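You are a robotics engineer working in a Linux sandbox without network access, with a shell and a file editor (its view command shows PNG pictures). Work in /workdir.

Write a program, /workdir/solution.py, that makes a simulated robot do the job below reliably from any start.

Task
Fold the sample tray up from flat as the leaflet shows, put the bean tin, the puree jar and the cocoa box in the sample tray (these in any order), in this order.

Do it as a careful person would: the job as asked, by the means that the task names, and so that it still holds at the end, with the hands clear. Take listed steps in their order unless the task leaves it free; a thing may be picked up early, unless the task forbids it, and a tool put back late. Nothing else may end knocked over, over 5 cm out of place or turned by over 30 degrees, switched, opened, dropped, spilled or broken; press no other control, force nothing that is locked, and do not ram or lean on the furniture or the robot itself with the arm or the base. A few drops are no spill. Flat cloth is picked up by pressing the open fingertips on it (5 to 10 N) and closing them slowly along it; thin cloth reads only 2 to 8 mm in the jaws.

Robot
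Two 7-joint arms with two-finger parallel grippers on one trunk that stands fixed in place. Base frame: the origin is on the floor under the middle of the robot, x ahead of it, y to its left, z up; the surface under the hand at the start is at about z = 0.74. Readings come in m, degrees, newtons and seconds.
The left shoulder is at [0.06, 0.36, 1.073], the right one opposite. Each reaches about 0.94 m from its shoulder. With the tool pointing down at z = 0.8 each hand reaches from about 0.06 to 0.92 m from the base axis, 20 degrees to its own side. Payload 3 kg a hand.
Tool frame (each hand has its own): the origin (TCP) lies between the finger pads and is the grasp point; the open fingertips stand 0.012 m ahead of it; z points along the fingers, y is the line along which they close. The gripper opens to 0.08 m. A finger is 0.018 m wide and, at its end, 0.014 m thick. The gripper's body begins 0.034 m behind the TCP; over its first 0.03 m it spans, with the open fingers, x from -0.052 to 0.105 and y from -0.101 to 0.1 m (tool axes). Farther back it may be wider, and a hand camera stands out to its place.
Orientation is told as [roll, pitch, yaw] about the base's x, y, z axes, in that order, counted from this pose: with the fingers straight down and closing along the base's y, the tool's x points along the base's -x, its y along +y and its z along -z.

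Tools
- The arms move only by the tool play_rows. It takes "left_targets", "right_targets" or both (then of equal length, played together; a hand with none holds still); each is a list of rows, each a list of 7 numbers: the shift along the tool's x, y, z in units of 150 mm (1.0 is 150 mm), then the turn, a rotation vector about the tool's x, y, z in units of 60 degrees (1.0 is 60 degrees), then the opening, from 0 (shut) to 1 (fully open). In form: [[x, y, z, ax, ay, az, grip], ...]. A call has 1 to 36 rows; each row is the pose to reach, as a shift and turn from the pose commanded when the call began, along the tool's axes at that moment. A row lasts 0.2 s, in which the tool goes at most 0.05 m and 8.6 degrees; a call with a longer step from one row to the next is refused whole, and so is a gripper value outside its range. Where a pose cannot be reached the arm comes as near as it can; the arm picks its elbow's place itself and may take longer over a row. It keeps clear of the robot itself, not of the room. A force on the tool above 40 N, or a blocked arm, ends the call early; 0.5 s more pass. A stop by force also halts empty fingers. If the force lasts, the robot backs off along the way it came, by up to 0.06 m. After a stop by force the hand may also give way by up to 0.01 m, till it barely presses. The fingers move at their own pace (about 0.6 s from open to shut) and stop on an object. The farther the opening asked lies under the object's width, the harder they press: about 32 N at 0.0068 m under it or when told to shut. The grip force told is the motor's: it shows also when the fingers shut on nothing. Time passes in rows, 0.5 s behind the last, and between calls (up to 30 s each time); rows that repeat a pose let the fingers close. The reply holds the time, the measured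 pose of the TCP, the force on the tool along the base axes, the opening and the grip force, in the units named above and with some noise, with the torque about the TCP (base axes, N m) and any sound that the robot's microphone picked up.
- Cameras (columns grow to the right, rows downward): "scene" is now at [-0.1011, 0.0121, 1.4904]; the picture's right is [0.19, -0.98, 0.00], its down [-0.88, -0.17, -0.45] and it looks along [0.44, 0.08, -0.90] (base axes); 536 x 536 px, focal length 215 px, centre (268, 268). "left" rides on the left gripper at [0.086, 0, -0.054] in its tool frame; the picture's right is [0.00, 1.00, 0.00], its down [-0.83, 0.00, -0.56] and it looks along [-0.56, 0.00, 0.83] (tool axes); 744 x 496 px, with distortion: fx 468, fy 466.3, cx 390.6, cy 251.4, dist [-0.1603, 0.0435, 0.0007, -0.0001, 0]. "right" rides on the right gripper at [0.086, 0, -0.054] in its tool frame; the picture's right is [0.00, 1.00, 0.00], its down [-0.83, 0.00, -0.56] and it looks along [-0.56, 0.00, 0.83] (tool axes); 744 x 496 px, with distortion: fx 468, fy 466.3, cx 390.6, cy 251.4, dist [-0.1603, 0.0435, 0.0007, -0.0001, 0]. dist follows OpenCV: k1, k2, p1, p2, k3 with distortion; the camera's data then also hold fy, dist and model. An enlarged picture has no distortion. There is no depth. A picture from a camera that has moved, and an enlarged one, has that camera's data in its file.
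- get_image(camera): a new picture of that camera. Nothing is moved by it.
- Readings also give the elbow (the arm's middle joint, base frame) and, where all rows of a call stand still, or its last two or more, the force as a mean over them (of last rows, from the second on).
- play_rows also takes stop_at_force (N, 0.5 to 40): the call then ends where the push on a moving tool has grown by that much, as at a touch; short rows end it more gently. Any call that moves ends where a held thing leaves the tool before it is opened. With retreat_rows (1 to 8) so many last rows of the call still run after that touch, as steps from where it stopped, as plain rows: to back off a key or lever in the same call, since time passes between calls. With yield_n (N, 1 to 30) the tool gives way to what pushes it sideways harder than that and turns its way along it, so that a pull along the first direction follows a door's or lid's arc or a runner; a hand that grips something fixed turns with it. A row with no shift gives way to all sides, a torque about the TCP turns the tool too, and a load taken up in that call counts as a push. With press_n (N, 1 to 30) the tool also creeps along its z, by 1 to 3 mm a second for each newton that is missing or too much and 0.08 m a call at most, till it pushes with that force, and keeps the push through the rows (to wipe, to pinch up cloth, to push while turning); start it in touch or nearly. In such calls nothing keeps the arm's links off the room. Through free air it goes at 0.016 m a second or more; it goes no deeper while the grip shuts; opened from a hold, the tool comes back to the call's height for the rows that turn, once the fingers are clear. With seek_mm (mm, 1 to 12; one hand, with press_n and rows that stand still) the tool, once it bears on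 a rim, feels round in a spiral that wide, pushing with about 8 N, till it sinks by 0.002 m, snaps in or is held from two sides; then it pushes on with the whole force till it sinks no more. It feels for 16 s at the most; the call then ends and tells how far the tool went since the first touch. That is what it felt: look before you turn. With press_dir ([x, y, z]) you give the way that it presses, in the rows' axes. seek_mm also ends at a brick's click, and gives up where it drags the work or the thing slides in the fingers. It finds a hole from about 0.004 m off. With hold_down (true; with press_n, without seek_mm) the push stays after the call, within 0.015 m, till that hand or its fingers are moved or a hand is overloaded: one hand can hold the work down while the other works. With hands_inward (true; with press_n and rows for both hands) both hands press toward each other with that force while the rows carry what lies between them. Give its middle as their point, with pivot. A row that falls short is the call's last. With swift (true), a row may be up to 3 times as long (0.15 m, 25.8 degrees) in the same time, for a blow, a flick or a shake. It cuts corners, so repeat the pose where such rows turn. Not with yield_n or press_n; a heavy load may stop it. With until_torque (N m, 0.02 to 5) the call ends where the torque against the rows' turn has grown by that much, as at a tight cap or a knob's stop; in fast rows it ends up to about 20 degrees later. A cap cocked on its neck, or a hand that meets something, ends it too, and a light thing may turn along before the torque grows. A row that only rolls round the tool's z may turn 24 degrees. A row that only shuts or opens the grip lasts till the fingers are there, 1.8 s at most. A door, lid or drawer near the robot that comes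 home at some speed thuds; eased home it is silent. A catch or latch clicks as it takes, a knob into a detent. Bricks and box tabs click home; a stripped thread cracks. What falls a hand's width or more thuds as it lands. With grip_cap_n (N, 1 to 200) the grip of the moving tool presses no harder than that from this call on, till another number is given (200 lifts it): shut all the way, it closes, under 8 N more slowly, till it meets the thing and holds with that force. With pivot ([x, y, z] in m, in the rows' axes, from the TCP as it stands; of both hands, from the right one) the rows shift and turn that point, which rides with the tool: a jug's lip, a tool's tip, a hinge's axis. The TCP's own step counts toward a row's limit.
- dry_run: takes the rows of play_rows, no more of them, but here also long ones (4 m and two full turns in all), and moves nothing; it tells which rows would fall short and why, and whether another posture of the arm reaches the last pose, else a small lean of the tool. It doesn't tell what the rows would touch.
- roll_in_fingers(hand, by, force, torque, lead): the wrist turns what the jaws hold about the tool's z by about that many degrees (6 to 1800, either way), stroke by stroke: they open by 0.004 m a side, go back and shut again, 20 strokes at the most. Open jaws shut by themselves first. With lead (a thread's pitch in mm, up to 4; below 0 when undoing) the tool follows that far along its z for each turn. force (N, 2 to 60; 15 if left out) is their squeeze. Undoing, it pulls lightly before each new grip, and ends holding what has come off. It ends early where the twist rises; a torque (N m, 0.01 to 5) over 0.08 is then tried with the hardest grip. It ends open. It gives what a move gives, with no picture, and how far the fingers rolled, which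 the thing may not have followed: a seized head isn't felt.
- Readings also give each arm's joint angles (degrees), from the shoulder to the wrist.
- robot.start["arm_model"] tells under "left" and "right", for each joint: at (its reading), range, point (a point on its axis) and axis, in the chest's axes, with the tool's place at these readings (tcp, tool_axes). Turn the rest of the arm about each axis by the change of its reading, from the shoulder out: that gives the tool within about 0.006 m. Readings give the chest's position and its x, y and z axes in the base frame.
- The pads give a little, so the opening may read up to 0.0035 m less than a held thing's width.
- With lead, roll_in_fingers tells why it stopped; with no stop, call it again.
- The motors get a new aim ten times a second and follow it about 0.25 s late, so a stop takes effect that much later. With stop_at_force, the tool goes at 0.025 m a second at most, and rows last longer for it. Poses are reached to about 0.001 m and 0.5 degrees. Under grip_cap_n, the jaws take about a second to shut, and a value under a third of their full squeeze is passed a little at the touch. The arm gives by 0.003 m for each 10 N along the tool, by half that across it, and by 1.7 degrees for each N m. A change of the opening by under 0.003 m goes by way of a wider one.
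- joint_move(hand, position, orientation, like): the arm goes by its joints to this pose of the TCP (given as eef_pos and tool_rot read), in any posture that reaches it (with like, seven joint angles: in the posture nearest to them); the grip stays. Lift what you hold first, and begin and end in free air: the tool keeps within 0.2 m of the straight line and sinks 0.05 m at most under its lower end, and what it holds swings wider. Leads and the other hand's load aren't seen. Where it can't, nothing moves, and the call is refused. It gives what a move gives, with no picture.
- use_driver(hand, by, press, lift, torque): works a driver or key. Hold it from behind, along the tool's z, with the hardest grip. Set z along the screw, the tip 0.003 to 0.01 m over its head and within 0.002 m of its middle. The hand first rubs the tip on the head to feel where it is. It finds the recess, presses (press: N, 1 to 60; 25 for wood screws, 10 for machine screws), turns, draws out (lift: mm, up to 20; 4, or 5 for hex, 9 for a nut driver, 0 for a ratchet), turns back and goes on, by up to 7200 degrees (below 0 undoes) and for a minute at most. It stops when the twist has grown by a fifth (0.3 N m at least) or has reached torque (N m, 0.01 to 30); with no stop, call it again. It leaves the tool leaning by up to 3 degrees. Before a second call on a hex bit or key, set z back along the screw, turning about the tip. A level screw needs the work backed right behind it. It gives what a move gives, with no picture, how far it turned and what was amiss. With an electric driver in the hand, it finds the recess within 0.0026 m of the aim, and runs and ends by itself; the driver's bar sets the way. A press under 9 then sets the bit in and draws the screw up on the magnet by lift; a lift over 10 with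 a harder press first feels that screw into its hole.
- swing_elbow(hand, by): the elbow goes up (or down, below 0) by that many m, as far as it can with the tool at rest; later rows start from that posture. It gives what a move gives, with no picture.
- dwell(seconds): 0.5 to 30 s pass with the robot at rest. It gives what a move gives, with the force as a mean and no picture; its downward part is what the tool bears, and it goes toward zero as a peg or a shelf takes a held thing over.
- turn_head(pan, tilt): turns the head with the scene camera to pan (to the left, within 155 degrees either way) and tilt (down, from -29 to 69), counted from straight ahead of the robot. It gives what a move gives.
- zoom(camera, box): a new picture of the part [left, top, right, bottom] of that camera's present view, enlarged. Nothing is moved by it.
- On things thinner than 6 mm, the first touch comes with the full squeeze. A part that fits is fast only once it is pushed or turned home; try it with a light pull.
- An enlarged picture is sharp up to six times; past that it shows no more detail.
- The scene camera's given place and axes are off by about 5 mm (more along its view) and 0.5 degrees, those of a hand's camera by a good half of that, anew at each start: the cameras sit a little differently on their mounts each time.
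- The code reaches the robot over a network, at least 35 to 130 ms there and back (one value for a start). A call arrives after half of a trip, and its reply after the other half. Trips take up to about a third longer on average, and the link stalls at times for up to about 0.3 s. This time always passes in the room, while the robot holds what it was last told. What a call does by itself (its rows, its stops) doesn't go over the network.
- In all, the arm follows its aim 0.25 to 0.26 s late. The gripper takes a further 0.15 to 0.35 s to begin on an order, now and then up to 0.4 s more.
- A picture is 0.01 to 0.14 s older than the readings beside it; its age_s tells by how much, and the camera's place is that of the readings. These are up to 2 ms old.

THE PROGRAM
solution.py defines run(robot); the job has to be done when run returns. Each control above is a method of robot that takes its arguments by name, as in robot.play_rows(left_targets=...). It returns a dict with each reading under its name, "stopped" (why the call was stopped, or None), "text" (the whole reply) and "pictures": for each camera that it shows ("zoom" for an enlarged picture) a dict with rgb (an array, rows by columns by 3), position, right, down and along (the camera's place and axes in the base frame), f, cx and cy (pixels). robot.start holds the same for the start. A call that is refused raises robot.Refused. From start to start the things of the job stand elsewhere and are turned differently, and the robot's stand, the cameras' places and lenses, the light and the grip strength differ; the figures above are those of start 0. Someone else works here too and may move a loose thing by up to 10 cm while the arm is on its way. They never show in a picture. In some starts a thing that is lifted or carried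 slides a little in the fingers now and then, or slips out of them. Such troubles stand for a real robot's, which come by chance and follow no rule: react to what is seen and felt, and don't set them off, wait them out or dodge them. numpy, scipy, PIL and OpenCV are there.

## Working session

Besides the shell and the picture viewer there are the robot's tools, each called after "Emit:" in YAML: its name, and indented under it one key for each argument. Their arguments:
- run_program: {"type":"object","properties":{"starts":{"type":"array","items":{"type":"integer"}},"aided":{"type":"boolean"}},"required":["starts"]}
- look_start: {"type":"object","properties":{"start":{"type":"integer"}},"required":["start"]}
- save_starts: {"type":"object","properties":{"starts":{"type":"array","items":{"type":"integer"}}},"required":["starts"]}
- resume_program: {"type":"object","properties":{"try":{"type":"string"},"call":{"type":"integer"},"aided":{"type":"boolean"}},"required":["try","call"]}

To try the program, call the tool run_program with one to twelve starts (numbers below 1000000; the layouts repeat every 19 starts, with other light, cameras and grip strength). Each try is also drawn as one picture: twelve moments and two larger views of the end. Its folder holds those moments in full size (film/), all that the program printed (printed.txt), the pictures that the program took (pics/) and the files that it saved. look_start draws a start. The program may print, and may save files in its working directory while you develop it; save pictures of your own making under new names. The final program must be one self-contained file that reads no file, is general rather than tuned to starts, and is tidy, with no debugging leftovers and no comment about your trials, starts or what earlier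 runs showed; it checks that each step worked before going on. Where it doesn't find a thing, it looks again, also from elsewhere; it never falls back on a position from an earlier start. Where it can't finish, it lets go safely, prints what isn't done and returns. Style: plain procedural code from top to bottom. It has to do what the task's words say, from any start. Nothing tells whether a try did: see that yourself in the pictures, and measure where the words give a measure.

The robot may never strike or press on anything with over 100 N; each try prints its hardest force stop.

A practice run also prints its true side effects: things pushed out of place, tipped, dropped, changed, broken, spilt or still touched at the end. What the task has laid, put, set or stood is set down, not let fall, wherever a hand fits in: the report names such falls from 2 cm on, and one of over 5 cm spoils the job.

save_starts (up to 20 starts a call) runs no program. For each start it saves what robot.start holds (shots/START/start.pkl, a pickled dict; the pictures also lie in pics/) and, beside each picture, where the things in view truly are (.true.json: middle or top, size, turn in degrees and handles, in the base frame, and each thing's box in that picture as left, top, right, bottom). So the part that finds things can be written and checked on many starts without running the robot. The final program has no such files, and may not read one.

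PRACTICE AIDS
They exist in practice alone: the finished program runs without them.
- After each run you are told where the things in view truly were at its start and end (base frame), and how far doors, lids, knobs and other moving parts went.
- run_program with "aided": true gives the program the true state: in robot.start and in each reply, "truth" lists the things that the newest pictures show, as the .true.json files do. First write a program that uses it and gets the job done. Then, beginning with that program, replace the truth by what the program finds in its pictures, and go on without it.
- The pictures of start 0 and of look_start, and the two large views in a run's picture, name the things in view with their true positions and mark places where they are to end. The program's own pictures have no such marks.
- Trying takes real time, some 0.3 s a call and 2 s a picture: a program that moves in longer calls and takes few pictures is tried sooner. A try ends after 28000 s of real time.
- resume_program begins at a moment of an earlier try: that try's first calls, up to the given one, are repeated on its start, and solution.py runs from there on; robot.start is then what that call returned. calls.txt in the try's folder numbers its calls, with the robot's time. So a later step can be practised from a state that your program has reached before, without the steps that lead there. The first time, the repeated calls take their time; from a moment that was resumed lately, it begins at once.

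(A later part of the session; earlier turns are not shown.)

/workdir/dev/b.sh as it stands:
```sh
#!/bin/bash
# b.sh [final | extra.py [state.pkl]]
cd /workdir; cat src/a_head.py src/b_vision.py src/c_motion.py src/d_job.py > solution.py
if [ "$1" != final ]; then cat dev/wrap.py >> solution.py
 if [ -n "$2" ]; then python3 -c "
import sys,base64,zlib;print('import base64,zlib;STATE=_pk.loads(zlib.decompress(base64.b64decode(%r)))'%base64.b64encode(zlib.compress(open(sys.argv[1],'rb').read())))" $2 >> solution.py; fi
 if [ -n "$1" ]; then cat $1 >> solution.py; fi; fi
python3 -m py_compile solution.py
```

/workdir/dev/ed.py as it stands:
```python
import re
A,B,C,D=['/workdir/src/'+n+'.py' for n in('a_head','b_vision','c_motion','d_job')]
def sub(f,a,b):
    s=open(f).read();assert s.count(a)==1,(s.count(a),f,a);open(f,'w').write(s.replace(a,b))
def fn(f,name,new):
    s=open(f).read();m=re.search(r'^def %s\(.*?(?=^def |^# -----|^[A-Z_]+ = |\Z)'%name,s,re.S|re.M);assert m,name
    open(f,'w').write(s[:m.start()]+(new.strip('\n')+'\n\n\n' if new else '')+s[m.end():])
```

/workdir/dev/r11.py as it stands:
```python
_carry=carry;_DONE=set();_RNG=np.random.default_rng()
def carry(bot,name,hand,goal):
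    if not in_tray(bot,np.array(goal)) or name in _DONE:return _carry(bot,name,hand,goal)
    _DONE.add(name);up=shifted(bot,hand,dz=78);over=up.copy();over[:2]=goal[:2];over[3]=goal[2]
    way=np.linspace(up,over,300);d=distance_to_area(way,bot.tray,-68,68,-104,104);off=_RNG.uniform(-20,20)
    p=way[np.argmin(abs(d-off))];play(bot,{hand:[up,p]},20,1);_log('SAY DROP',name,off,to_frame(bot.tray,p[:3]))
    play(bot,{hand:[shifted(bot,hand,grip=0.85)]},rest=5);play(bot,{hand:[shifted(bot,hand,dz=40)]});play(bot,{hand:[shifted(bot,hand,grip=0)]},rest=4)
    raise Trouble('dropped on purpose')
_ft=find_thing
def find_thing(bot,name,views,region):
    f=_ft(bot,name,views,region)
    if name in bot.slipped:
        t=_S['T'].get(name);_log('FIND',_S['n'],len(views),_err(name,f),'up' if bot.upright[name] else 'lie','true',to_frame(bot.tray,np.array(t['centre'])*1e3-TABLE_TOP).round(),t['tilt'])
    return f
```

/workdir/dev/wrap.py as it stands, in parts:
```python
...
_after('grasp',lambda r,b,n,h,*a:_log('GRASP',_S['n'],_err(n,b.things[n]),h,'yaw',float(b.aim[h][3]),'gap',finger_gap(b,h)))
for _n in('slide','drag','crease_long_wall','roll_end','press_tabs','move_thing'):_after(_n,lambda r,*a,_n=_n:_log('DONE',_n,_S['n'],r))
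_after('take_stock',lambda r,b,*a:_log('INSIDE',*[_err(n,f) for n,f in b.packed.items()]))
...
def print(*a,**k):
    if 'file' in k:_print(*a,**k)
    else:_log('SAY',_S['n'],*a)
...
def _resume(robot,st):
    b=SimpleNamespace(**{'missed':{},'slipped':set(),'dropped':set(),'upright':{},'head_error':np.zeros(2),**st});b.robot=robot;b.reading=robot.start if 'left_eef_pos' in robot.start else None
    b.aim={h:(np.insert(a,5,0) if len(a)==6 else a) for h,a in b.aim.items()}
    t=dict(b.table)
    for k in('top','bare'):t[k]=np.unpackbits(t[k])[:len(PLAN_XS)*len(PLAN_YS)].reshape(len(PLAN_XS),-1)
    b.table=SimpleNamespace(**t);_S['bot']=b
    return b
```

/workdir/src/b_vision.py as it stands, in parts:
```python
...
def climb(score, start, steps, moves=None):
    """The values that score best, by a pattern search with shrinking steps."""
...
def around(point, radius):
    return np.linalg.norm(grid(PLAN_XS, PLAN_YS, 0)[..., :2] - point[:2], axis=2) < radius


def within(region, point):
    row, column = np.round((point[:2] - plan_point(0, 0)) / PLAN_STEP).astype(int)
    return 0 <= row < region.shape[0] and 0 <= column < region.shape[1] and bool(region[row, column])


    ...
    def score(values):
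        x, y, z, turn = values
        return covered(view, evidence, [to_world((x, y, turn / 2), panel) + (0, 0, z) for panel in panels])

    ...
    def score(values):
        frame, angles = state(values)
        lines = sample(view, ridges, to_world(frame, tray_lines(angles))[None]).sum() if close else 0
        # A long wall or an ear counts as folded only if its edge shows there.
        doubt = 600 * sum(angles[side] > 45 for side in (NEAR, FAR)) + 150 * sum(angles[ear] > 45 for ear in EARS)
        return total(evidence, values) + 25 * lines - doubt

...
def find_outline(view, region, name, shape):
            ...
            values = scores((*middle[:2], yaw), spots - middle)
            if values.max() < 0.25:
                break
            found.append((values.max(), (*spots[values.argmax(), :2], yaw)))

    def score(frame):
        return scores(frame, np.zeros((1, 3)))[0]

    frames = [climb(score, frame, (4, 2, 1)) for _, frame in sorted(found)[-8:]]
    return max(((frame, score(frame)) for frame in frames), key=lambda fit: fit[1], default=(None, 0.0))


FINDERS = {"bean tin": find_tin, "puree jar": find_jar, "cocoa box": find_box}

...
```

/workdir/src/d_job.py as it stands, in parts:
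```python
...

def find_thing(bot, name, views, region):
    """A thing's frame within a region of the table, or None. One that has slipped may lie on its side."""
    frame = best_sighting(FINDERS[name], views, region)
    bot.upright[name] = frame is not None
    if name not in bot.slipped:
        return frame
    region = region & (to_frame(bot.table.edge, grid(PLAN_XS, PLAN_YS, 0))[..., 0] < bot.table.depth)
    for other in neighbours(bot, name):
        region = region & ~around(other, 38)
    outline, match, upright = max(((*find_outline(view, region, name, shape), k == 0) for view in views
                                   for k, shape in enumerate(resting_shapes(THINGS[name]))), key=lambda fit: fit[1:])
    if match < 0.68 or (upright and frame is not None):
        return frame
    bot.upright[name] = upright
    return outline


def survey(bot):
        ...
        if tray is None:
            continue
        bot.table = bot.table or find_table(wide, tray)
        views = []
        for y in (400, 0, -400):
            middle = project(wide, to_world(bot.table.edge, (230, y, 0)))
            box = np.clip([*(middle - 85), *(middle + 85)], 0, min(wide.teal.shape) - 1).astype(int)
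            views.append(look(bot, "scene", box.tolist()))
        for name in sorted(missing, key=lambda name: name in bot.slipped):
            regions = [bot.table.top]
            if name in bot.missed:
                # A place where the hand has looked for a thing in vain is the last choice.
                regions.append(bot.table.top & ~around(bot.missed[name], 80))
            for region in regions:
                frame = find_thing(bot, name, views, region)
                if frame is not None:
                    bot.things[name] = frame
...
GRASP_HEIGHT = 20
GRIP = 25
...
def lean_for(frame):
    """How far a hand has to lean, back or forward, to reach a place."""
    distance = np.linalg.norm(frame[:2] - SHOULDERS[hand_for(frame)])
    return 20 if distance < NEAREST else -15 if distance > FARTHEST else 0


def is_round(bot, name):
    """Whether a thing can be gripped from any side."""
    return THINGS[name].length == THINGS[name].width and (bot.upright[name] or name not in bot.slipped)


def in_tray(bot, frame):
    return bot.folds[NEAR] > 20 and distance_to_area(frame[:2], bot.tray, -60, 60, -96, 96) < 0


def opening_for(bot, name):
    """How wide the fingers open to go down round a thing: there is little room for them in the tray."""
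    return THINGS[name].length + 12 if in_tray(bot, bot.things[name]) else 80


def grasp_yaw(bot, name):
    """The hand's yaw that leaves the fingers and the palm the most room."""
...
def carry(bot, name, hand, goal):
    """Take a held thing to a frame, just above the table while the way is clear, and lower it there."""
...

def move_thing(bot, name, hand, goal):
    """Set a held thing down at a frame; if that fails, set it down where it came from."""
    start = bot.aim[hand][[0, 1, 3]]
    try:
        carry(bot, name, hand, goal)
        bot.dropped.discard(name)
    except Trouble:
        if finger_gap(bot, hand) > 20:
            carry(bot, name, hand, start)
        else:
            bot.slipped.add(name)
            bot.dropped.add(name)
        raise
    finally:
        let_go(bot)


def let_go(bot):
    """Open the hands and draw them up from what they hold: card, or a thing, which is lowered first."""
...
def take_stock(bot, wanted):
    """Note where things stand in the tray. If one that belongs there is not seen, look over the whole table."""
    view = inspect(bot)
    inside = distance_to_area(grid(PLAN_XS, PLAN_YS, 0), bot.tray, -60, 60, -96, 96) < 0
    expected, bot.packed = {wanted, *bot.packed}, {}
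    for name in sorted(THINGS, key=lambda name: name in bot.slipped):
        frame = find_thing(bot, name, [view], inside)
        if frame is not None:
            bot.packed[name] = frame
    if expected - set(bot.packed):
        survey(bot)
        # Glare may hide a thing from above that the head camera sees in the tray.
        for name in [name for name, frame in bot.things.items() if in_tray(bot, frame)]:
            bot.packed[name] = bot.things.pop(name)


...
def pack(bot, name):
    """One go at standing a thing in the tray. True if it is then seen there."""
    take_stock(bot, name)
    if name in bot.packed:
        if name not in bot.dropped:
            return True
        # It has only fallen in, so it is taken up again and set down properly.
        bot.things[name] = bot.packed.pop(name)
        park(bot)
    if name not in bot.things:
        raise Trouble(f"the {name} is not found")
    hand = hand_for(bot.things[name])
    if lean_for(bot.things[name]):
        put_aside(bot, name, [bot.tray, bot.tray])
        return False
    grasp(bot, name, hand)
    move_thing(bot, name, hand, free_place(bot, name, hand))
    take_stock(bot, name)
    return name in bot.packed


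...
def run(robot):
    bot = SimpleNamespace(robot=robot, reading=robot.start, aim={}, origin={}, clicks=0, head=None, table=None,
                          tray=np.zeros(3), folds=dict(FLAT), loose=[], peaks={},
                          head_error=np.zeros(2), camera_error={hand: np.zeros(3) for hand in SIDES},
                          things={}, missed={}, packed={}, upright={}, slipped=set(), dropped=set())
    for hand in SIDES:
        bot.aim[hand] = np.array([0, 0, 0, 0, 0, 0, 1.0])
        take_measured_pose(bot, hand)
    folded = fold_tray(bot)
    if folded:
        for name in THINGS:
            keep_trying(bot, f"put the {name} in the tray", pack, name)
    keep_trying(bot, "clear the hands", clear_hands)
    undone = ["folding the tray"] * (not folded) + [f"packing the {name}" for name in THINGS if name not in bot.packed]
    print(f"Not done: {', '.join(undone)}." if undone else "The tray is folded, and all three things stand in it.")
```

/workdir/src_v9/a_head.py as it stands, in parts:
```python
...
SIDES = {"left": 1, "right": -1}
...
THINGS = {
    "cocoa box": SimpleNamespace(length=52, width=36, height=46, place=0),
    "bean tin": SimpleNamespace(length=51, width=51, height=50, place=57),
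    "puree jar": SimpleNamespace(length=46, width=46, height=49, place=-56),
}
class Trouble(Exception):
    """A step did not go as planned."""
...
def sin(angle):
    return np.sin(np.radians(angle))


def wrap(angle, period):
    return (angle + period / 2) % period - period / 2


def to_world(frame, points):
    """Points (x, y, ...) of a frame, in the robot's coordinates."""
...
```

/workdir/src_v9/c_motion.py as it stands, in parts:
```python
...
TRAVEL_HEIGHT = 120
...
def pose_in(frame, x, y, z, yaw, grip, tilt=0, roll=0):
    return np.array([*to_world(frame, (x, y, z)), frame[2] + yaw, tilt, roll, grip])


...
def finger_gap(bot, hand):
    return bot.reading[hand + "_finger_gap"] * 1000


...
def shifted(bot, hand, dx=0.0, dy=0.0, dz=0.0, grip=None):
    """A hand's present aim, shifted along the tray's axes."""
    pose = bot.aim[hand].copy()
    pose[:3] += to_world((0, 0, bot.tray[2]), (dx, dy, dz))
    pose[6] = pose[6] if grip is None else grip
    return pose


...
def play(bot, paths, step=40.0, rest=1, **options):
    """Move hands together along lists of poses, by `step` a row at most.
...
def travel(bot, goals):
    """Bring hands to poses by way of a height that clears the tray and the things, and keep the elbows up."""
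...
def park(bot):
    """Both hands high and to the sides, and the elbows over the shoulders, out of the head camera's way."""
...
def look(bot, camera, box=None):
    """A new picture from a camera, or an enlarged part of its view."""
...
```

View /tmp/a.png

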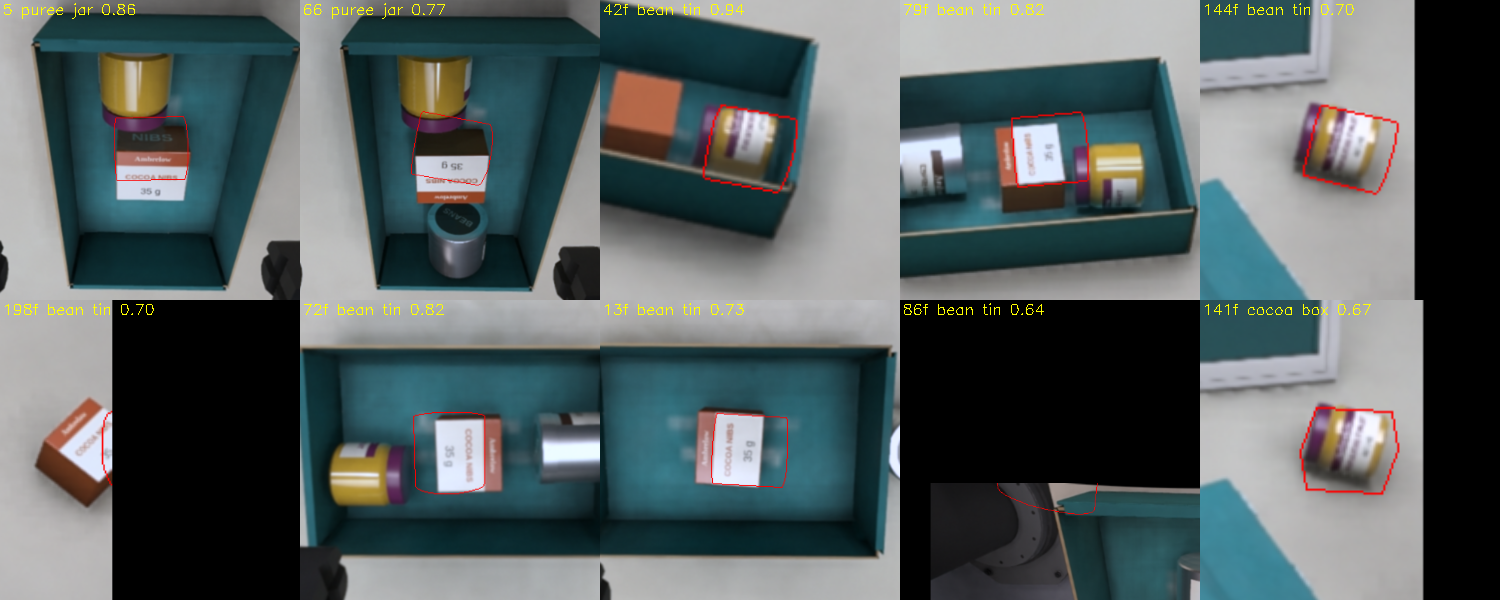

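```bash
cd /workdir; cat > /tmp/e.py <<'E'
exec(open('/workdir/dev/ed.py').read())
sub(B,'''    frames = [climb(score, frame, (4, 2, 1)) for _, frame in sorted(found)[-8:]]
    return max(((frame, score(frame)) for frame in frames), key=lambda fit: fit[1], default=(None, 0.0))
''','''    frames = [climb(score, frame, (4, 2, 1)) for _, frame in sorted(found)[-8:]]
    fits = [(frame, score(frame)) for frame in frames if within(region, frame)]
    return max(fits, key=lambda fit: fit[1], default=(None, 0.0))
''')
sub(B,'''FINDERS = {"bean tin": find_tin, "puree jar": find_jar, "cocoa box": find_box}''','''FINDERS = {"cocoa box": find_box, "puree jar": find_jar, "bean tin": find_tin}''')
sub(D,'''def find_thing(bot, name, views, region):''','''def surest_first(bot, names):
    """The order to look for things in: one that may have fallen over is told by its colours, and the tin has none."""
    return sorted((name for name in FINDERS if name in names), key=lambda name: name in bot.slipped)


def find_thing(bot, name, views, region):''')
sub(D,"match < 0.68","match < 0.66")
sub(D,"for name in sorted(missing, key=lambda name: name in bot.slipped):","for name in surest_first(bot, missing):")
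sub(D,"for name in sorted(THINGS, key=lambda name: name in bot.slipped):","for name in surest_first(bot, THINGS):")
fn(D,'grasp','''
def hover(bot, name, hand, dx, dy, height):
    """Bring the open hand over a thing, turned as it will grip it."""
    frame, yaw = bot.things[name], grasp_yaw(bot, name)
    above = to_world((frame[0], frame[1], yaw), (dx, 0, height)) + (0, dy, 0)
    travel(bot, {hand: np.array([*above, yaw, lean_for(frame), 0, 1])})


def look_closely(bot, name, hand):
    """Correct a thing's place from just above it. Glare may hide it from one viewpoint."""
    bot.missed[name] = bot.things[name]
    for viewpoint in ((0, 0, 160), (40, 0, 200), (0, -70 * SIDES[hand], 180), (0, 0, 140), (40, 0, 200)):
        frame = bot.things[name]
        hover(bot, name, hand, *viewpoint)
        seen = find_thing(bot, name, [look(bot, hand)], bot.table.top & around(frame, 160))
        if seen is not None:
            bot.things[name] = seen
            if np.linalg.norm(seen[:2] - frame[:2]) < 25:
                del bot.missed[name]
                return
    raise Trouble(f"the {name} is not below the hand")


def grasp(bot, name, hand):
    """Close a hand on a thing. One in the tray has just been seen from high up; close by, the walls would hide it."""
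    if in_tray(bot, bot.things[name]):
        hover(bot, name, hand, 0, 0, TRAVEL_HEIGHT)
    else:
        look_closely(bot, name, hand)
    frame, (yaw, lean), opening = bot.things[name], bot.aim[hand][3:5], opening_for(bot, name) / 80
    if not is_round(bot, name):
        yaw += wrap(frame[2] - yaw, 90)
    over = pose_in((frame[0], frame[1], yaw), -12 * sin(lean), 0, 75, 0, opening, lean)
    play(bot, {hand: [over]}, rest=3)
    touched = play(bot, {hand: [shifted(bot, hand, dz=GRASP_HEIGHT - 75)]}, 5, stop_at_force=6)
    if not touched:
        play(bot, {hand: [shifted(bot, hand, grip=0)]}, rest=7, grip_cap_n=GRIP)
        if THINGS[name].width - 8 < finger_gap(bot, hand) < THINGS[name].length + 5:
            return
        play(bot, {hand: [shifted(bot, hand, grip=opening)]}, rest=4)
    play(bot, {hand: [over]}, 15, 0)
    raise Trouble(f"the fingers met something beside the {name}" if touched else f"the {name} is not in the fingers")
''')
fn(D,'move_thing','''
def move_thing(bot, name, hand, goal):
    """Set a held thing down at a frame; if that fails, set it down where it came from."""
    start, least = bot.aim[hand][[0, 1, 3]], finger_gap(bot, hand) - 12
    try:
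        carry(bot, name, hand, goal)
        bot.dropped.pop(name, None)
    except Trouble:
        if finger_gap(bot, hand) > least:
            carry(bot, name, hand, start)
        raise
    finally:
        if finger_gap(bot, hand) <= least:
            bot.slipped.add(name)
            bot.dropped[name] = 0
        let_go(bot)
''')
sub(D,'''        if name not in bot.dropped:
            return True
        # It has only fallen in, so it is taken up again and set down properly.
        bot.things[name] = bot.packed.pop(name)
        park(bot)
    if name not in bot.things:
''','''        if name not in bot.dropped or bot.dropped[name] == 3:
            return True
        # It has only fallen in, so it is taken up and set down properly if the fingers can get round it in three goes.
        bot.dropped[name] += 1
        bot.things[name] = bot.packed.pop(name)
        park(bot)
    if name not in bot.things:
        bot.slipped.add(name)
''')
sub(D,'''    take_stock(bot, name)
    return name in bot.packed
''','''    take_stock(bot, name)
    return name in bot.packed and name not in bot.dropped
''')
sub(D,"slipped=set(), dropped=set())","slipped=set(), dropped={})")
sub(D,'''    print(f"Not done: {', '.join(undone)}." if undone else "The tray is folded, and all three things stand in it.")''','''    undone += [f"setting down the {name}, which fell into the tray" for name in bot.dropped if name in bot.packed]
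    print(f"Not done: {'; '.join(undone)}." if undone else "The tray is folded, and all three things are in it.")''')
E
python3 /tmp/e.py; sed -i "s/'dropped':set()/'dropped':{}/" dev/wrap.py; awk 'length>120{print FILENAME": "FNR}' src/*.py; cat dev/r9.py dev/r8.py | head -40; for r in runs/080*; do echo $r $(grep -m1 -n -B0 'INSIDE' $r/log.txt) $(grep -B60 -m1 '^INSIDE' $r/log.txt | grep INSPECT | cut -c1-12 | tr '\n' ' '); done
```

```text
def main(robot):
    r=robot._r.dwell(seconds=0.5);late=r['t']>1000
    bot=_resume(robot,STATE[3013 if late else 3014]);bot.reading=r
    for h in SIDES:take_measured_pose(bot,h)
    ok=late or (keep_trying(bot,"fold the right ears",fold_ears,"right","left") and keep_trying(bot,"fold the left ears",fold_ears,"left","right") and keep_trying(bot,"lock the right end wall",close_end,"right","left"))
    ok=ok and keep_trying(bot,"lock the left end wall",close_end,"left","right")
    _log('SAY ok',ok)
    keep_trying(bot,'clear',clear_hands)
def main(robot):
    bot=_resume(robot,STATE);bot.reading=robot.dwell(seconds=0.5)
    for h in SIDES:take_measured_pose(bot,h)
    inspect(bot)
    try:
        roll_end(bot,'left','right');press_tabs(bot,'left')
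    except Trouble as t:_log('SAY',t)
    robot.zoom(camera='scene',box=[180,200,360,340])
    keep_trying(bot,'clear',clear_hands)
    inspect(bot)
runs/080_start4002 610:INSIDE INSPECT 540 INSPECT 543
runs/080_start4003 423:INSIDE INSPECT 376 INSPECT 379
runs/080_start4005 469:INSIDE INSPECT 416 INSPECT 419
runs/080_start4008 445:INSIDE INSPECT 395 INSPECT 398
runs/080_start4009 613:INSIDE INSPECT 544 INSPECT 547
runs/080_start4011 528:INSIDE INSPECT 470 INSPECT 473
runs/080_start4012 884:INSIDE INSPECT 796 INSPECT 799
runs/080_start4013 499:INSIDE INSPECT 405 INSPECT 441 INSPECT 445
```

```bash
cd /workdir; dev/b.sh dev/r11.py; python3 -m pyflakes solution.py 2>/dev/null | head
```

```text
(no output)
```

Emit:
run_program:
  starts: [4002,4005,4008,4009,4013,4100,4101,4102]
  aided: true

```text
start 4002: the program ran to its end; ended at 1195 s after 584 calls; force stops 0; side effects: none; picture: runs/081_start4002/film.png
truly, at the start (base frame, m): sample tray middle [0.377, 0.101, 0.741], turned -115.0 degrees; bean tin middle [0.361, 0.552, 0.765], turned -158.0 degrees; sample tray inside top [0.381, 0.099, 0.742], turned -115.0 degrees; puree jar middle [0.581, -0.111, 0.764], turned 69.0 degrees; cocoa box middle [0.552, -0.237, 0.763], turned 139.0 degrees; sample tray right back ear middle [0.405, -0.059, 0.741], turned to 0.0 degrees (shut 90.0, open 0.0); sample tray back wall middle [0.463, 0.061, 0.741], turned to 0.0 degrees (shut 90.0, open 0.0); sample tray right outer wall middle [0.32, -0.021, 0.741], turned to 0.0 degrees (shut 90.0, open 0.0); sample tray right wall top middle [0.307, -0.049, 0.741], turned to 0.0 degrees (shut 90.0, open 0.0); sample tray right inner wall middle [0.294, -0.076, 0.741], turned to 0.0 degrees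 (shut 90.0, open 0.0); sample tray left inner wall middle [0.46, 0.278, 0.741], turned to 0.0 degrees (shut 90.0, open 0.0); sample tray left wall top middle [0.447, 0.251, 0.741], turned to 0.0 degrees (shut 90.0, open 0.0); leaflet middle [0.755, 0.02, 0.873], turned -92.0 degrees; sample tray left outer wall middle [0.434, 0.223, 0.741], turned to 0.0 degrees (shut 90.0, open 0.0); sample tray left back ear middle [0.518, 0.182, 0.741], turned to 0.0 degrees (shut 90.0, open 0.0); sample tray left front ear middle [0.349, 0.261, 0.741], turned to 0.0 degrees (shut 90.0, open 0.0)
truly, at the end (base frame, m): sample tray middle [0.412, -0.008, 0.741], turned -89.0 degrees; bean tin middle [0.411, 0.057, 0.767], turned 68.0 degrees; sample tray inside top [0.416, -0.008, 0.742], turned -89.0 degrees; puree jar middle [0.412, -0.063, 0.765], turned -178.0 degrees; cocoa box middle [0.413, -0.005, 0.76], turned -180.0 degrees
truly, parts that move: sample tray right back ear turns from 90 (shut) to 0 (open) degrees: 0 at the start, -27.5 to 150.5 on the way, 89.6 at the end; sample tray back wall turns from 90 (shut) to 0 (open) degrees: 0 at the start, 0 to 148.9 on the way, 87.6 at the end; sample tray right outer wall turns from 90 (shut) to 0 (open) degrees: 0 at the start, 0 to 90.6 on the way, 89.5 at the end; sample tray right wall top turns from 90 (shut) to 0 (open) degrees: 0 at the start, -0.3 to 88.1 on the way, 86.5 at the end; sample tray right inner wall turns from 90 (shut) to 0 (open) degrees: 0 at the start, 0 to 136.6 on the way, 92.7 at the end; sample tray left inner wall turns from 90 (shut) to 0 (open) degrees: 0 at the start, 0 to 135.8 on the way, 92.4 at the end; sample tray left wall top turns from 90 (shut) to 0 (open) degrees: 0 at the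 start, 0 to 88.2 on the way, 86.9 at the end; sample tray left outer wall turns from 90 (shut) to 0 (open) degrees: 0 at the start, -0.1 to 90.6 on the way, 89.5 at the end

start 4005: the program ran to its end; ended at 1154 s after 595 calls; force stops 0; side effects: none; picture: runs/081_start4005/film.png
truly, at the start (base frame, m): sample tray middle [0.69, -0.022, 0.741], turned -87.0 degrees; bean tin middle [0.536, 0.259, 0.765], turned 103.0 degrees; sample tray inside top [0.694, -0.022, 0.742], turned -87.0 degrees; puree jar middle [0.6, -0.26, 0.764], turned -75.0 degrees; cocoa box middle [0.755, -0.298, 0.763], turned -19.0 degrees; sample tray right front ear middle [0.605, -0.16, 0.741], turned to 0.0 degrees (shut 90.0, open 0.0); sample tray right inner wall middle [0.701, -0.218, 0.741], turned to 0.0 degrees (shut 90.0, open 0.0); sample tray right wall top middle [0.699, -0.187, 0.741], turned to 0.0 degrees (shut 90.0, open 0.0); sample tray right outer wall middle [0.697, -0.157, 0.741], turned to 0.0 degrees (shut 90.0, open 0.0); sample tray left front ear middle [0.59, 0.105, 0.741], turned to 0.0 degrees (shut 90.0, open 0.0); sample tray left inner wall middle [0.68, 0.173, 0.741], turned to 0.0 degrees (shut 90.0, open 0.0); sample tray left wall top middle [0.682, 0.143, 0.741], turned to 0.0 degrees (shut 90.0, open 0.0); sample tray left outer wall middle [0.683, 0.112, 0.741], turned to 0.0 degrees (shut 90.0, open 0.0); sample tray front wall middle [0.596, -0.027, 0.741], turned to 0.0 degrees (shut 90.0, open 0.0); sample tray left back ear middle [0.776, 0.115, 0.741], turned to 0.0 degrees (shut 90.0, open 0.0); sample tray right back ear middle [0.79, -0.15, 0.741], turned to 0.0 degrees (shut 90.0, open 0.0)
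truly, at the end (base frame, m): sample tray middle [0.605, 0.023, 0.741], turned -91.0 degrees; bean tin middle [0.611, 0.086, 0.767], turned 1.0 degrees; sample tray inside top [0.609, 0.023, 0.742], turned -91.0 degrees; puree jar middle [0.611, -0.036, 0.765], turned 1.0 degrees; cocoa box middle [0.604, 0.028, 0.76], turned 0.0 degrees
truly, parts that move: sample tray right front ear turns from 90 (shut) to 0 (open) degrees: 0 at the start, -17.2 to 150.5 on the way, 89.6 at the end; sample tray right inner wall turns from 90 (shut) to 0 (open) degrees: 0 at the start, 0 to 133.7 on the way, 92.6 at the end; sample tray right wall top turns from 90 (shut) to 0 (open) degrees: 0 at the start, -0.2 to 88.2 on the way, 86.7 at the end; sample tray right outer wall turns from 90 (shut) to 0 (open) degrees: 0 at the start, 0 to 90.6 on the way, 89.5 at the end; sample tray left front ear turns from 90 (shut) to 0 (open) degrees: 0 at the start, -17.2 to 149.1 on the way, 89.6 at the end; sample tray left inner wall turns from 90 (shut) to 0 (open) degrees: 0 at the start, 0 to 135.1 on the way, 91.5 at the end; sample tray left wall top turns from 90 (shut) to 0 (open) degrees: 0 at the start, 0 to 89 on the way, 87.7 at the end; sample tray left outer wall turns from 90 (shut) to 0 (open) degrees: 0 at the start, -0.1 to 90.6 on the way, 89.5 at the end

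start 4008: the program ran to its end; ended at 1222 s after 613 calls; force stops 2, the hardest at 40 N; side effects: sample tin was dropped, not set down; bean tin was let fall 7 cm into its place; picture: runs/081_start4008/film.png
truly, at the start (base frame, m): sample tray middle [0.468, 0.157, 0.741], turned -108.0 degrees; bean tin middle [0.628, 0.451, 0.765], turned 137.0 degrees; sample tray inside top [0.472, 0.156, 0.742], turned -108.0 degrees; puree jar middle [0.543, -0.155, 0.764], turned -148.0 degrees; cocoa box middle [0.58, -0.276, 0.763], turned 145.0 degrees; sample tray left outer wall middle [0.511, 0.285, 0.741], turned to 0.0 degrees (shut 90.0, open 0.0); sample tray left wall top middle [0.52, 0.314, 0.741], turned to 0.0 degrees (shut 90.0, open 0.0); sample tray left front ear middle [0.422, 0.312, 0.741], turned to 0.0 degrees (shut 90.0, open 0.0); sample tray left inner wall middle [0.53, 0.343, 0.741], turned to 0.0 degrees (shut 90.0, open 0.0); sample tray right back ear middle [0.515, 0.002, 0.741], turned to 0.0 degrees (shut 90.0, open 0.0); sample tray left back ear middle [0.598, 0.254, 0.741], turned to 0.0 degrees (shut 90.0, open 0.0); sample tray front wall middle [0.378, 0.187, 0.741], turned to 0.0 degrees (shut 90.0, open 0.0); sample tray back wall middle [0.558, 0.127, 0.741], turned to 0.0 degrees (shut 90.0, open 0.0); leaflet middle [0.873, -0.017, 0.873], turned -86.0 degrees; sample tray right inner wall middle [0.407, -0.029, 0.741], turned to 0.0 degrees (shut 90.0, open 0.0); sample tray right wall top middle [0.416, 0.0, 0.741], turned to 0.0 degrees (shut 90.0, open 0.0)
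truly, at the end (base frame, m): sample tray middle [0.495, 0.013, 0.741], turned -90.0 degrees; bean tin middle [0.522, 0.084, 0.767], turned 1.0 degrees; sample tray inside top [0.499, 0.013, 0.742], turned -90.0 degrees; puree jar middle [0.494, -0.045, 0.765], turned 1.0 degrees; cocoa box middle [0.499, 0.01, 0.76], turned -90.0 degrees
truly, parts that move: sample tray left outer wall turns from 90 (shut) to 0 (open) degrees: 0 at the start, -0.1 to 90.6 on the way, 89.5 at the end; sample tray left wall top turns from 90 (shut) to 0 (open) degrees: 0 at the start, 0 to 88.4 on the way, 87 at the end; sample tray left front ear turns from 90 (shut) to 0 (open) degrees: 0 at the start, -25 to 148.7 on the way, 89.6 at the end; sample tray left inner wall turns from 90 (shut) to 0 (open) degrees: 0 at the start, 0 to 137.3 on the way, 92.2 at the end; sample tray right back ear turns from 90 (shut) to 0 (open) degrees: 0 at the start, -27.7 to 146.8 on the way, 89.6 at the end; sample tray left back ear turns from 90 (shut) to 0 (open) degrees: 0 at the start, -27.7 to 146.3 on the way, 89.6 at the end; sample tray front wall turns from 90 (shut) to 0 (open) degrees: 0 at the start, 0 to 148 on the way, 87.6 at the end; sample tray back wall turns from 90 (shut) to 0 (open) degrees: 0 at the start, 0 to 149 on the way, 87.9 at the end

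start 4009: the program ran to its end; ended at 1355 s after 706 calls; force stops 2, the hardest at 40 N; side effects: sample jar was dropped, not set down; puree jar was let fall 6 cm into its place; picture: runs/081_start4009/film.png
truly, at the start (base frame, m): sample tray middle [0.496, 0.041, 0.741], turned 84.0 degrees; bean tin middle [0.476, 0.354, 0.765], turned 27.0 degrees; sample tray inside top [0.492, 0.041, 0.742], turned 84.0 degrees; puree jar middle [0.576, -0.257, 0.764], turned 158.0 degrees; cocoa box middle [0.36, -0.274, 0.763], turned -75.0 degrees; sample tray right wall top middle [0.514, 0.205, 0.741], turned to 0.0 degrees (shut 90.0, open 0.0); sample tray right outer wall middle [0.51, 0.175, 0.741], turned to 0.0 degrees (shut 90.0, open 0.0); sample tray right inner wall middle [0.517, 0.235, 0.741], turned to 0.0 degrees (shut 90.0, open 0.0); sample tray right front ear middle [0.603, 0.163, 0.741], turned to 0.0 degrees (shut 90.0, open 0.0); sample tray right back ear middle [0.418, 0.183, 0.741], turned to 0.0 degrees (shut 90.0, open 0.0); sample tray front wall middle [0.59, 0.031, 0.741], turned to 0.0 degrees (shut 90.0, open 0.0); sample tray back wall middle [0.402, 0.051, 0.741], turned to 0.0 degrees (shut 90.0, open 0.0); leaflet middle [0.806, 0.039, 0.873], turned -94.0 degrees; sample tray left outer wall middle [0.481, -0.093, 0.741], turned to 0.0 degrees (shut 90.0, open 0.0); sample tray left front ear middle [0.574, -0.101, 0.741], turned to 0.0 degrees (shut 90.0, open 0.0); sample tray left back ear middle [0.389, -0.081, 0.741], turned to 0.0 degrees (shut 90.0, open 0.0)
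truly, at the end (base frame, m): sample tray middle [0.438, -0.006, 0.741], turned 90.0 degrees; bean tin middle [0.441, 0.05, 0.767], turned -3.0 degrees; sample tray inside top [0.434, -0.006, 0.742], turned 90.0 degrees; puree jar middle [0.435, -0.057, 0.765], turned 177.0 degrees; cocoa box middle [0.437, -0.007, 0.76], turned 1.0 degrees
truly, parts that move: sample tray right wall top turns from 90 (shut) to 0 (open) degrees: 0 at the start, 0 to 88.6 on the way, 87.3 at the end; sample tray right outer wall turns from 90 (shut) to 0 (open) degrees: 0 at the start, -0.1 to 90.6 on the way, 89.5 at the end; sample tray right inner wall turns from 90 (shut) to 0 (open) degrees: 0 at the start, 0 to 136.5 on the way, 92 at the end; sample tray right front ear turns from 90 (shut) to 0 (open) degrees: 0 at the start, -20.4 to 144.7 on the way, 89.6 at the end; sample tray right back ear turns from 90 (shut) to 0 (open) degrees: 0 at the start, -27.7 to 146.3 on the way, 89.6 at the end; sample tray front wall turns from 90 (shut) to 0 (open) degrees: 0 at the start, 0 to 146.5 on the way, 87 at the end; sample tray back wall turns from 90 (shut) to 0 (open) degrees: 0 at the start, 0 to 149.8 on the way, 87.3 at the end; sample tray left outer wall turns from 90 (shut) to 0 (open) degrees: 0 at the start, 0 to 90.6 on the way, 89.5 at the end

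start 4013: the program ran to its end; ended at 1107 s after 532 calls; force stops 1, the hardest at 40 N; side effects: none; picture: runs/081_start4013/film.png
truly, at the start (base frame, m): sample tray middle [0.573, 0.027, 0.741], turned 134.0 degrees; bean tin middle [0.477, 0.397, 0.765], turned -74.0 degrees; sample tray inside top [0.57, 0.024, 0.742], turned 134.0 degrees; puree jar middle [0.669, -0.321, 0.764], turned 1.0 degrees; cocoa box middle [0.602, -0.24, 0.763], turned -51.0 degrees; sample tray right front ear middle [0.547, 0.187, 0.741], turned to 0.0 degrees (shut 90.0, open 0.0); sample tray right wall top middle [0.457, 0.145, 0.741], turned to 0.0 degrees (shut 90.0, open 0.0); sample tray right inner wall middle [0.436, 0.167, 0.741], turned to 0.0 degrees (shut 90.0, open 0.0); sample tray right outer wall middle [0.479, 0.123, 0.741], turned to 0.0 degrees (shut 90.0, open 0.0); sample tray left back ear middle [0.598, -0.133, 0.741], turned to 0.0 degrees (shut 90.0, open 0.0); sample tray front wall middle [0.64, 0.093, 0.741], turned to 0.0 degrees (shut 90.0, open 0.0); sample tray right back ear middle [0.413, 0.057, 0.741], turned to 0.0 degrees (shut 90.0, open 0.0); sample tray back wall middle [0.505, -0.039, 0.741], turned to 0.0 degrees (shut 90.0, open 0.0); sample tray left wall top middle [0.688, -0.092, 0.741], turned to 0.0 degrees (shut 90.0, open 0.0); sample tray left inner wall middle [0.709, -0.114, 0.741], turned to 0.0 degrees (shut 90.0, open 0.0); sample tray left outer wall middle [0.666, -0.07, 0.741], turned to 0.0 degrees (shut 90.0, open 0.0)
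truly, at the end (base frame, m): sample tray middle [0.553, 0.004, 0.741], turned 90.0 degrees; bean tin middle [0.547, 0.064, 0.767], turned -180.0 degrees; sample tray inside top [0.549, 0.004, 0.742], turned 90.0 degrees; puree jar middle [0.553, -0.054, 0.765], turned -3.0 degrees; cocoa box middle [0.555, 0.003, 0.768], turned 78.0 degrees
truly, parts that move: sample tray right front ear turns from 90 (shut) to 0 (open) degrees: 0 at the start, -22 to 147.4 on the way, 89.5 at the end; sample tray right wall top turns from 90 (shut) to 0 (open) degrees: 0 at the start, 0 to 88.4 on the way, 87.2 at the end; sample tray right inner wall turns from 90 (shut) to 0 (open) degrees: 0 at the start, 0 to 137.3 on the way, 92.1 at the end; sample tray right outer wall turns from 90 (shut) to 0 (open) degrees: 0 at the start, -0.1 to 90.6 on the way, 89.5 at the end; sample tray left back ear turns from 90 (shut) to 0 (open) degrees: 0 at the start, -14.4 to 145.2 on the way, 89.5 at the end; sample tray front wall turns from 90 (shut) to 0 (open) degrees: 0 at the start, 0 to 147 on the way, 86.3 at the end; sample tray right back ear turns from 90 (shut) to 0 (open) degrees: 0 at the start, -14.4 to 150.8 on the way, 89.5 at the end; sample tray back wall turns from 90 (shut) to 0 (open) degrees: 0 at the start, 0 to 144.9 on the way, 86 at the end

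start 4100: the program ran to its end; ended at 1182 s after 601 calls; force stops 0; side effects: sample nibs was dropped, not set down; cocoa box was let fall 6 cm into its place; picture: runs/081_start4100/film.png
truly, at the start (base frame, m): sample tray middle [0.69, -0.022, 0.741], turned -87.0 degrees; bean tin middle [0.536, 0.259, 0.765], turned 103.0 degrees; sample tray inside top [0.694, -0.022, 0.742], turned -87.0 degrees; puree jar middle [0.6, -0.26, 0.764], turned -75.0 degrees; cocoa box middle [0.755, -0.298, 0.763], turned -19.0 degrees; sample tray left inner wall middle [0.68, 0.173, 0.741], turned to 0.0 degrees (shut 90.0, open 0.0); sample tray right front ear middle [0.605, -0.16, 0.741], turned to 0.0 degrees (shut 90.0, open 0.0); sample tray left wall top middle [0.682, 0.143, 0.741], turned to 0.0 degrees (shut 90.0, open 0.0); sample tray left front ear middle [0.59, 0.105, 0.741], turned to 0.0 degrees (shut 90.0, open 0.0); sample tray left outer wall middle [0.683, 0.112, 0.741], turned to 0.0 degrees (shut 90.0, open 0.0); sample tray right inner wall middle [0.701, -0.218, 0.741], turned to 0.0 degrees (shut 90.0, open 0.0); sample tray left back ear middle [0.776, 0.115, 0.741], turned to 0.0 degrees (shut 90.0, open 0.0); sample tray right wall top middle [0.699, -0.187, 0.741], turned to 0.0 degrees (shut 90.0, open 0.0); sample tray right outer wall middle [0.697, -0.157, 0.741], turned to 0.0 degrees (shut 90.0, open 0.0); sample tray front wall middle [0.596, -0.027, 0.741], turned to 0.0 degrees (shut 90.0, open 0.0); sample tray back wall middle [0.785, -0.017, 0.741], turned to 0.0 degrees (shut 90.0, open 0.0)
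truly, at the end (base frame, m): sample tray middle [0.611, -0.001, 0.741], turned -90.0 degrees; bean tin middle [0.611, 0.053, 0.767], turned 102.0 degrees; sample tray inside top [0.615, -0.001, 0.742], turned -90.0 degrees; puree jar middle [0.603, -0.003, 0.765], turned -1.0 degrees; cocoa box middle [0.636, -0.06, 0.768], turned 66.0 degrees
truly, parts that move: sample tray left inner wall turns from 90 (shut) to 0 (open) degrees: 0 at the start, 0 to 137.1 on the way, 91.8 at the end; sample tray right front ear turns from 90 (shut) to 0 (open) degrees: 0 at the start, -22.1 to 154.8 on the way, 89.5 at the end; sample tray left wall top turns from 90 (shut) to 0 (open) degrees: 0 at the start, 0 to 88.7 on the way, 87.4 at the end; sample tray left front ear turns from 90 (shut) to 0 (open) degrees: 0 at the start, -22.1 to 147.5 on the way, 89.5 at the end; sample tray left outer wall turns from 90 (shut) to 0 (open) degrees: 0 at the start, -0.1 to 90.6 on the way, 89.5 at the end; sample tray right inner wall turns from 90 (shut) to 0 (open) degrees: 0 at the start, 0 to 135.9 on the way, 92.5 at the end; sample tray left back ear turns from 90 (shut) to 0 (open) degrees: 0 at the start, -23.4 to 148.1 on the way, 89.5 at the end; sample tray right wall top turns from 90 (shut) to 0 (open) degrees: 0 at the start, 0 to 88.4 on the way, 86.8 at the end

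start 4101: the program ran to its end; ended at 1244 s after 641 calls; force stops 2, the hardest at 40 N; side effects: sample tin was dropped, not set down; sample jar was dropped, not set down; bean tin was let fall 5 cm into its place; puree jar was let fall 5 cm into its place; picture: runs/081_start4101/film.png
truly, at the start (base frame, m): sample tray middle [0.379, 0.025, 0.741], turned -118.0 degrees; bean tin middle [0.603, 0.456, 0.765], turned -162.0 degrees; sample tray inside top [0.382, 0.023, 0.742], turned -118.0 degrees; puree jar middle [0.376, -0.235, 0.764], turned -19.0 degrees; cocoa box middle [0.467, -0.286, 0.763], turned 123.0 degrees; leaflet middle [0.706, 0.098, 0.873], turned -102.0 degrees; sample tray right back ear middle [0.398, -0.136, 0.741], turned to 0.0 degrees (shut 90.0, open 0.0); sample tray back wall middle [0.462, -0.02, 0.741], turned to 0.0 degrees (shut 90.0, open 0.0); sample tray left inner wall middle [0.471, 0.198, 0.741], turned to 0.0 degrees (shut 90.0, open 0.0); sample tray left wall top middle [0.457, 0.171, 0.741], turned to 0.0 degrees (shut 90.0, open 0.0); sample tray left back ear middle [0.524, 0.098, 0.741], turned to 0.0 degrees (shut 90.0, open 0.0); espresso cup middle [0.81, 0.41, 0.768], turned -10.0 degrees; sample tray right outer wall middle [0.315, -0.093, 0.741], turned to 0.0 degrees (shut 90.0, open 0.0); sample tray left outer wall middle [0.442, 0.144, 0.741], turned to 0.0 degrees (shut 90.0, open 0.0); sample tray right wall top middle [0.301, -0.121, 0.741], turned to 0.0 degrees (shut 90.0, open 0.0); sample tray right inner wall middle [0.286, -0.147, 0.741], turned to 0.0 degrees (shut 90.0, open 0.0)
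truly, at the end (base frame, m): sample tray middle [0.353, 0.0, 0.741], turned -92.0 degrees; bean tin middle [0.347, 0.063, 0.767], turned -4.0 degrees; sample tray inside top [0.357, 0.0, 0.742], turned -92.0 degrees; puree jar middle [0.349, -0.06, 0.765], turned -3.0 degrees; cocoa box middle [0.35, -0.001, 0.76], turned 178.0 degrees
truly, parts that move: sample tray right back ear turns from 90 (shut) to 0 (open) degrees: 0 at the start, -26.2 to 147.5 on the way, 89.6 at the end; sample tray back wall turns from 90 (shut) to 0 (open) degrees: 0 at the start, 0 to 148.5 on the way, 87.4 at the end; sample tray left inner wall turns from 90 (shut) to 0 (open) degrees: 0 at the start, 0 to 137.3 on the way, 91.6 at the end; sample tray left wall top turns from 90 (shut) to 0 (open) degrees: 0 at the start, 0 to 88.9 on the way, 87.6 at the end; sample tray left back ear turns from 90 (shut) to 0 (open) degrees: 0 at the start, -26.2 to 146.8 on the way, 89.6 at the end; sample tray right outer wall turns from 90 (shut) to 0 (open) degrees: 0 at the start, 0 to 90.6 on the way, 89.5 at the end; sample tray left outer wall turns from 90 (shut) to 0 (open) degrees: 0 at the start, -0.1 to 90.6 on the way, 89.5 at the end; sample tray right wall top turns from 90 (shut) to 0 (open) degrees: 0 at the start, 0 to 89.1 on the way, 87.6 at the end

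start 4102: the program ran to its end; ended at 1377 s after 702 calls; force stops 1, the hardest at 40 N; side effects: sample nibs was dropped, not set down; cocoa box was let fall 7 cm into its place; picture: runs/081_start4102/film.png
truly, at the start (base frame, m): sample tray middle [0.371, -0.018, 0.741], turned -73.0 degrees; bean tin middle [0.483, 0.367, 0.765], turned -99.0 degrees; sample tray inside top [0.374, -0.017, 0.742], turned -73.0 degrees; puree jar middle [0.37, -0.446, 0.764], turned -91.0 degrees; cocoa box middle [0.625, -0.191, 0.763], turned -2.0 degrees; sample tray right inner wall middle [0.428, -0.205, 0.741], turned to 0.0 degrees (shut 90.0, open 0.0); leaflet middle [0.797, -0.031, 0.873], turned -92.0 degrees; sample tray right wall top middle [0.419, -0.176, 0.741], turned to 0.0 degrees (shut 90.0, open 0.0); sample tray right outer wall middle [0.41, -0.147, 0.741], turned to 0.0 degrees (shut 90.0, open 0.0); sample tray right back ear middle [0.498, -0.118, 0.741], turned to 0.0 degrees (shut 90.0, open 0.0); espresso cup middle [0.86, 0.31, 0.768], turned -10.0 degrees; sample tray right front ear middle [0.321, -0.173, 0.741], turned to 0.0 degrees (shut 90.0, open 0.0); sample tray left back ear middle [0.421, 0.136, 0.741], turned to 0.0 degrees (shut 90.0, open 0.0); sample tray back wall middle [0.461, 0.009, 0.741], turned to 0.0 degrees (shut 90.0, open 0.0)
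truly, at the end (base frame, m): sample tray middle [0.439, -0.005, 0.741], turned -89.0 degrees; bean tin middle [0.443, 0.054, 0.767], turned -176.0 degrees; sample tray inside top [0.443, -0.005, 0.742], turned -89.0 degrees; puree jar middle [0.44, -0.017, 0.765], turned -3.0 degrees; cocoa box middle [0.473, -0.063, 0.768], turned -8.0 degrees
truly, parts that move: sample tray right inner wall turns from 90 (shut) to 0 (open) degrees: 0 at the start, -0.1 to 138.1 on the way, 92.8 at the end; sample tray right wall top turns from 90 (shut) to 0 (open) degrees: 0 at the start, 0 to 88.1 on the way, 86.4 at the end; sample tray right outer wall turns from 90 (shut) to 0 (open) degrees: 0 at the start, 0 to 90.5 on the way, 89.5 at the end; sample tray right back ear turns from 90 (shut) to 0 (open) degrees: 0 at the start, -20.5 to 147.6 on the way, 89.5 at the end; sample tray right front ear turns from 90 (shut) to 0 (open) degrees: 0 at the start, -27.7 to 155.2 on the way, 89.5 at the end; sample tray left back ear turns from 90 (shut) to 0 (open) degrees: 0 at the start, -20.5 to 146.2 on the way, 89.5 at the end; sample tray back wall turns from 90 (shut) to 0 (open) degrees: 0 at the start, 0 to 146.5 on the way, 86.1 at the end; sample tray left inner wall turns from 90 (shut) to 0 (open) degrees: 0 at the start, -0.1 to 135.1 on the way, 92.5 at the end
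```

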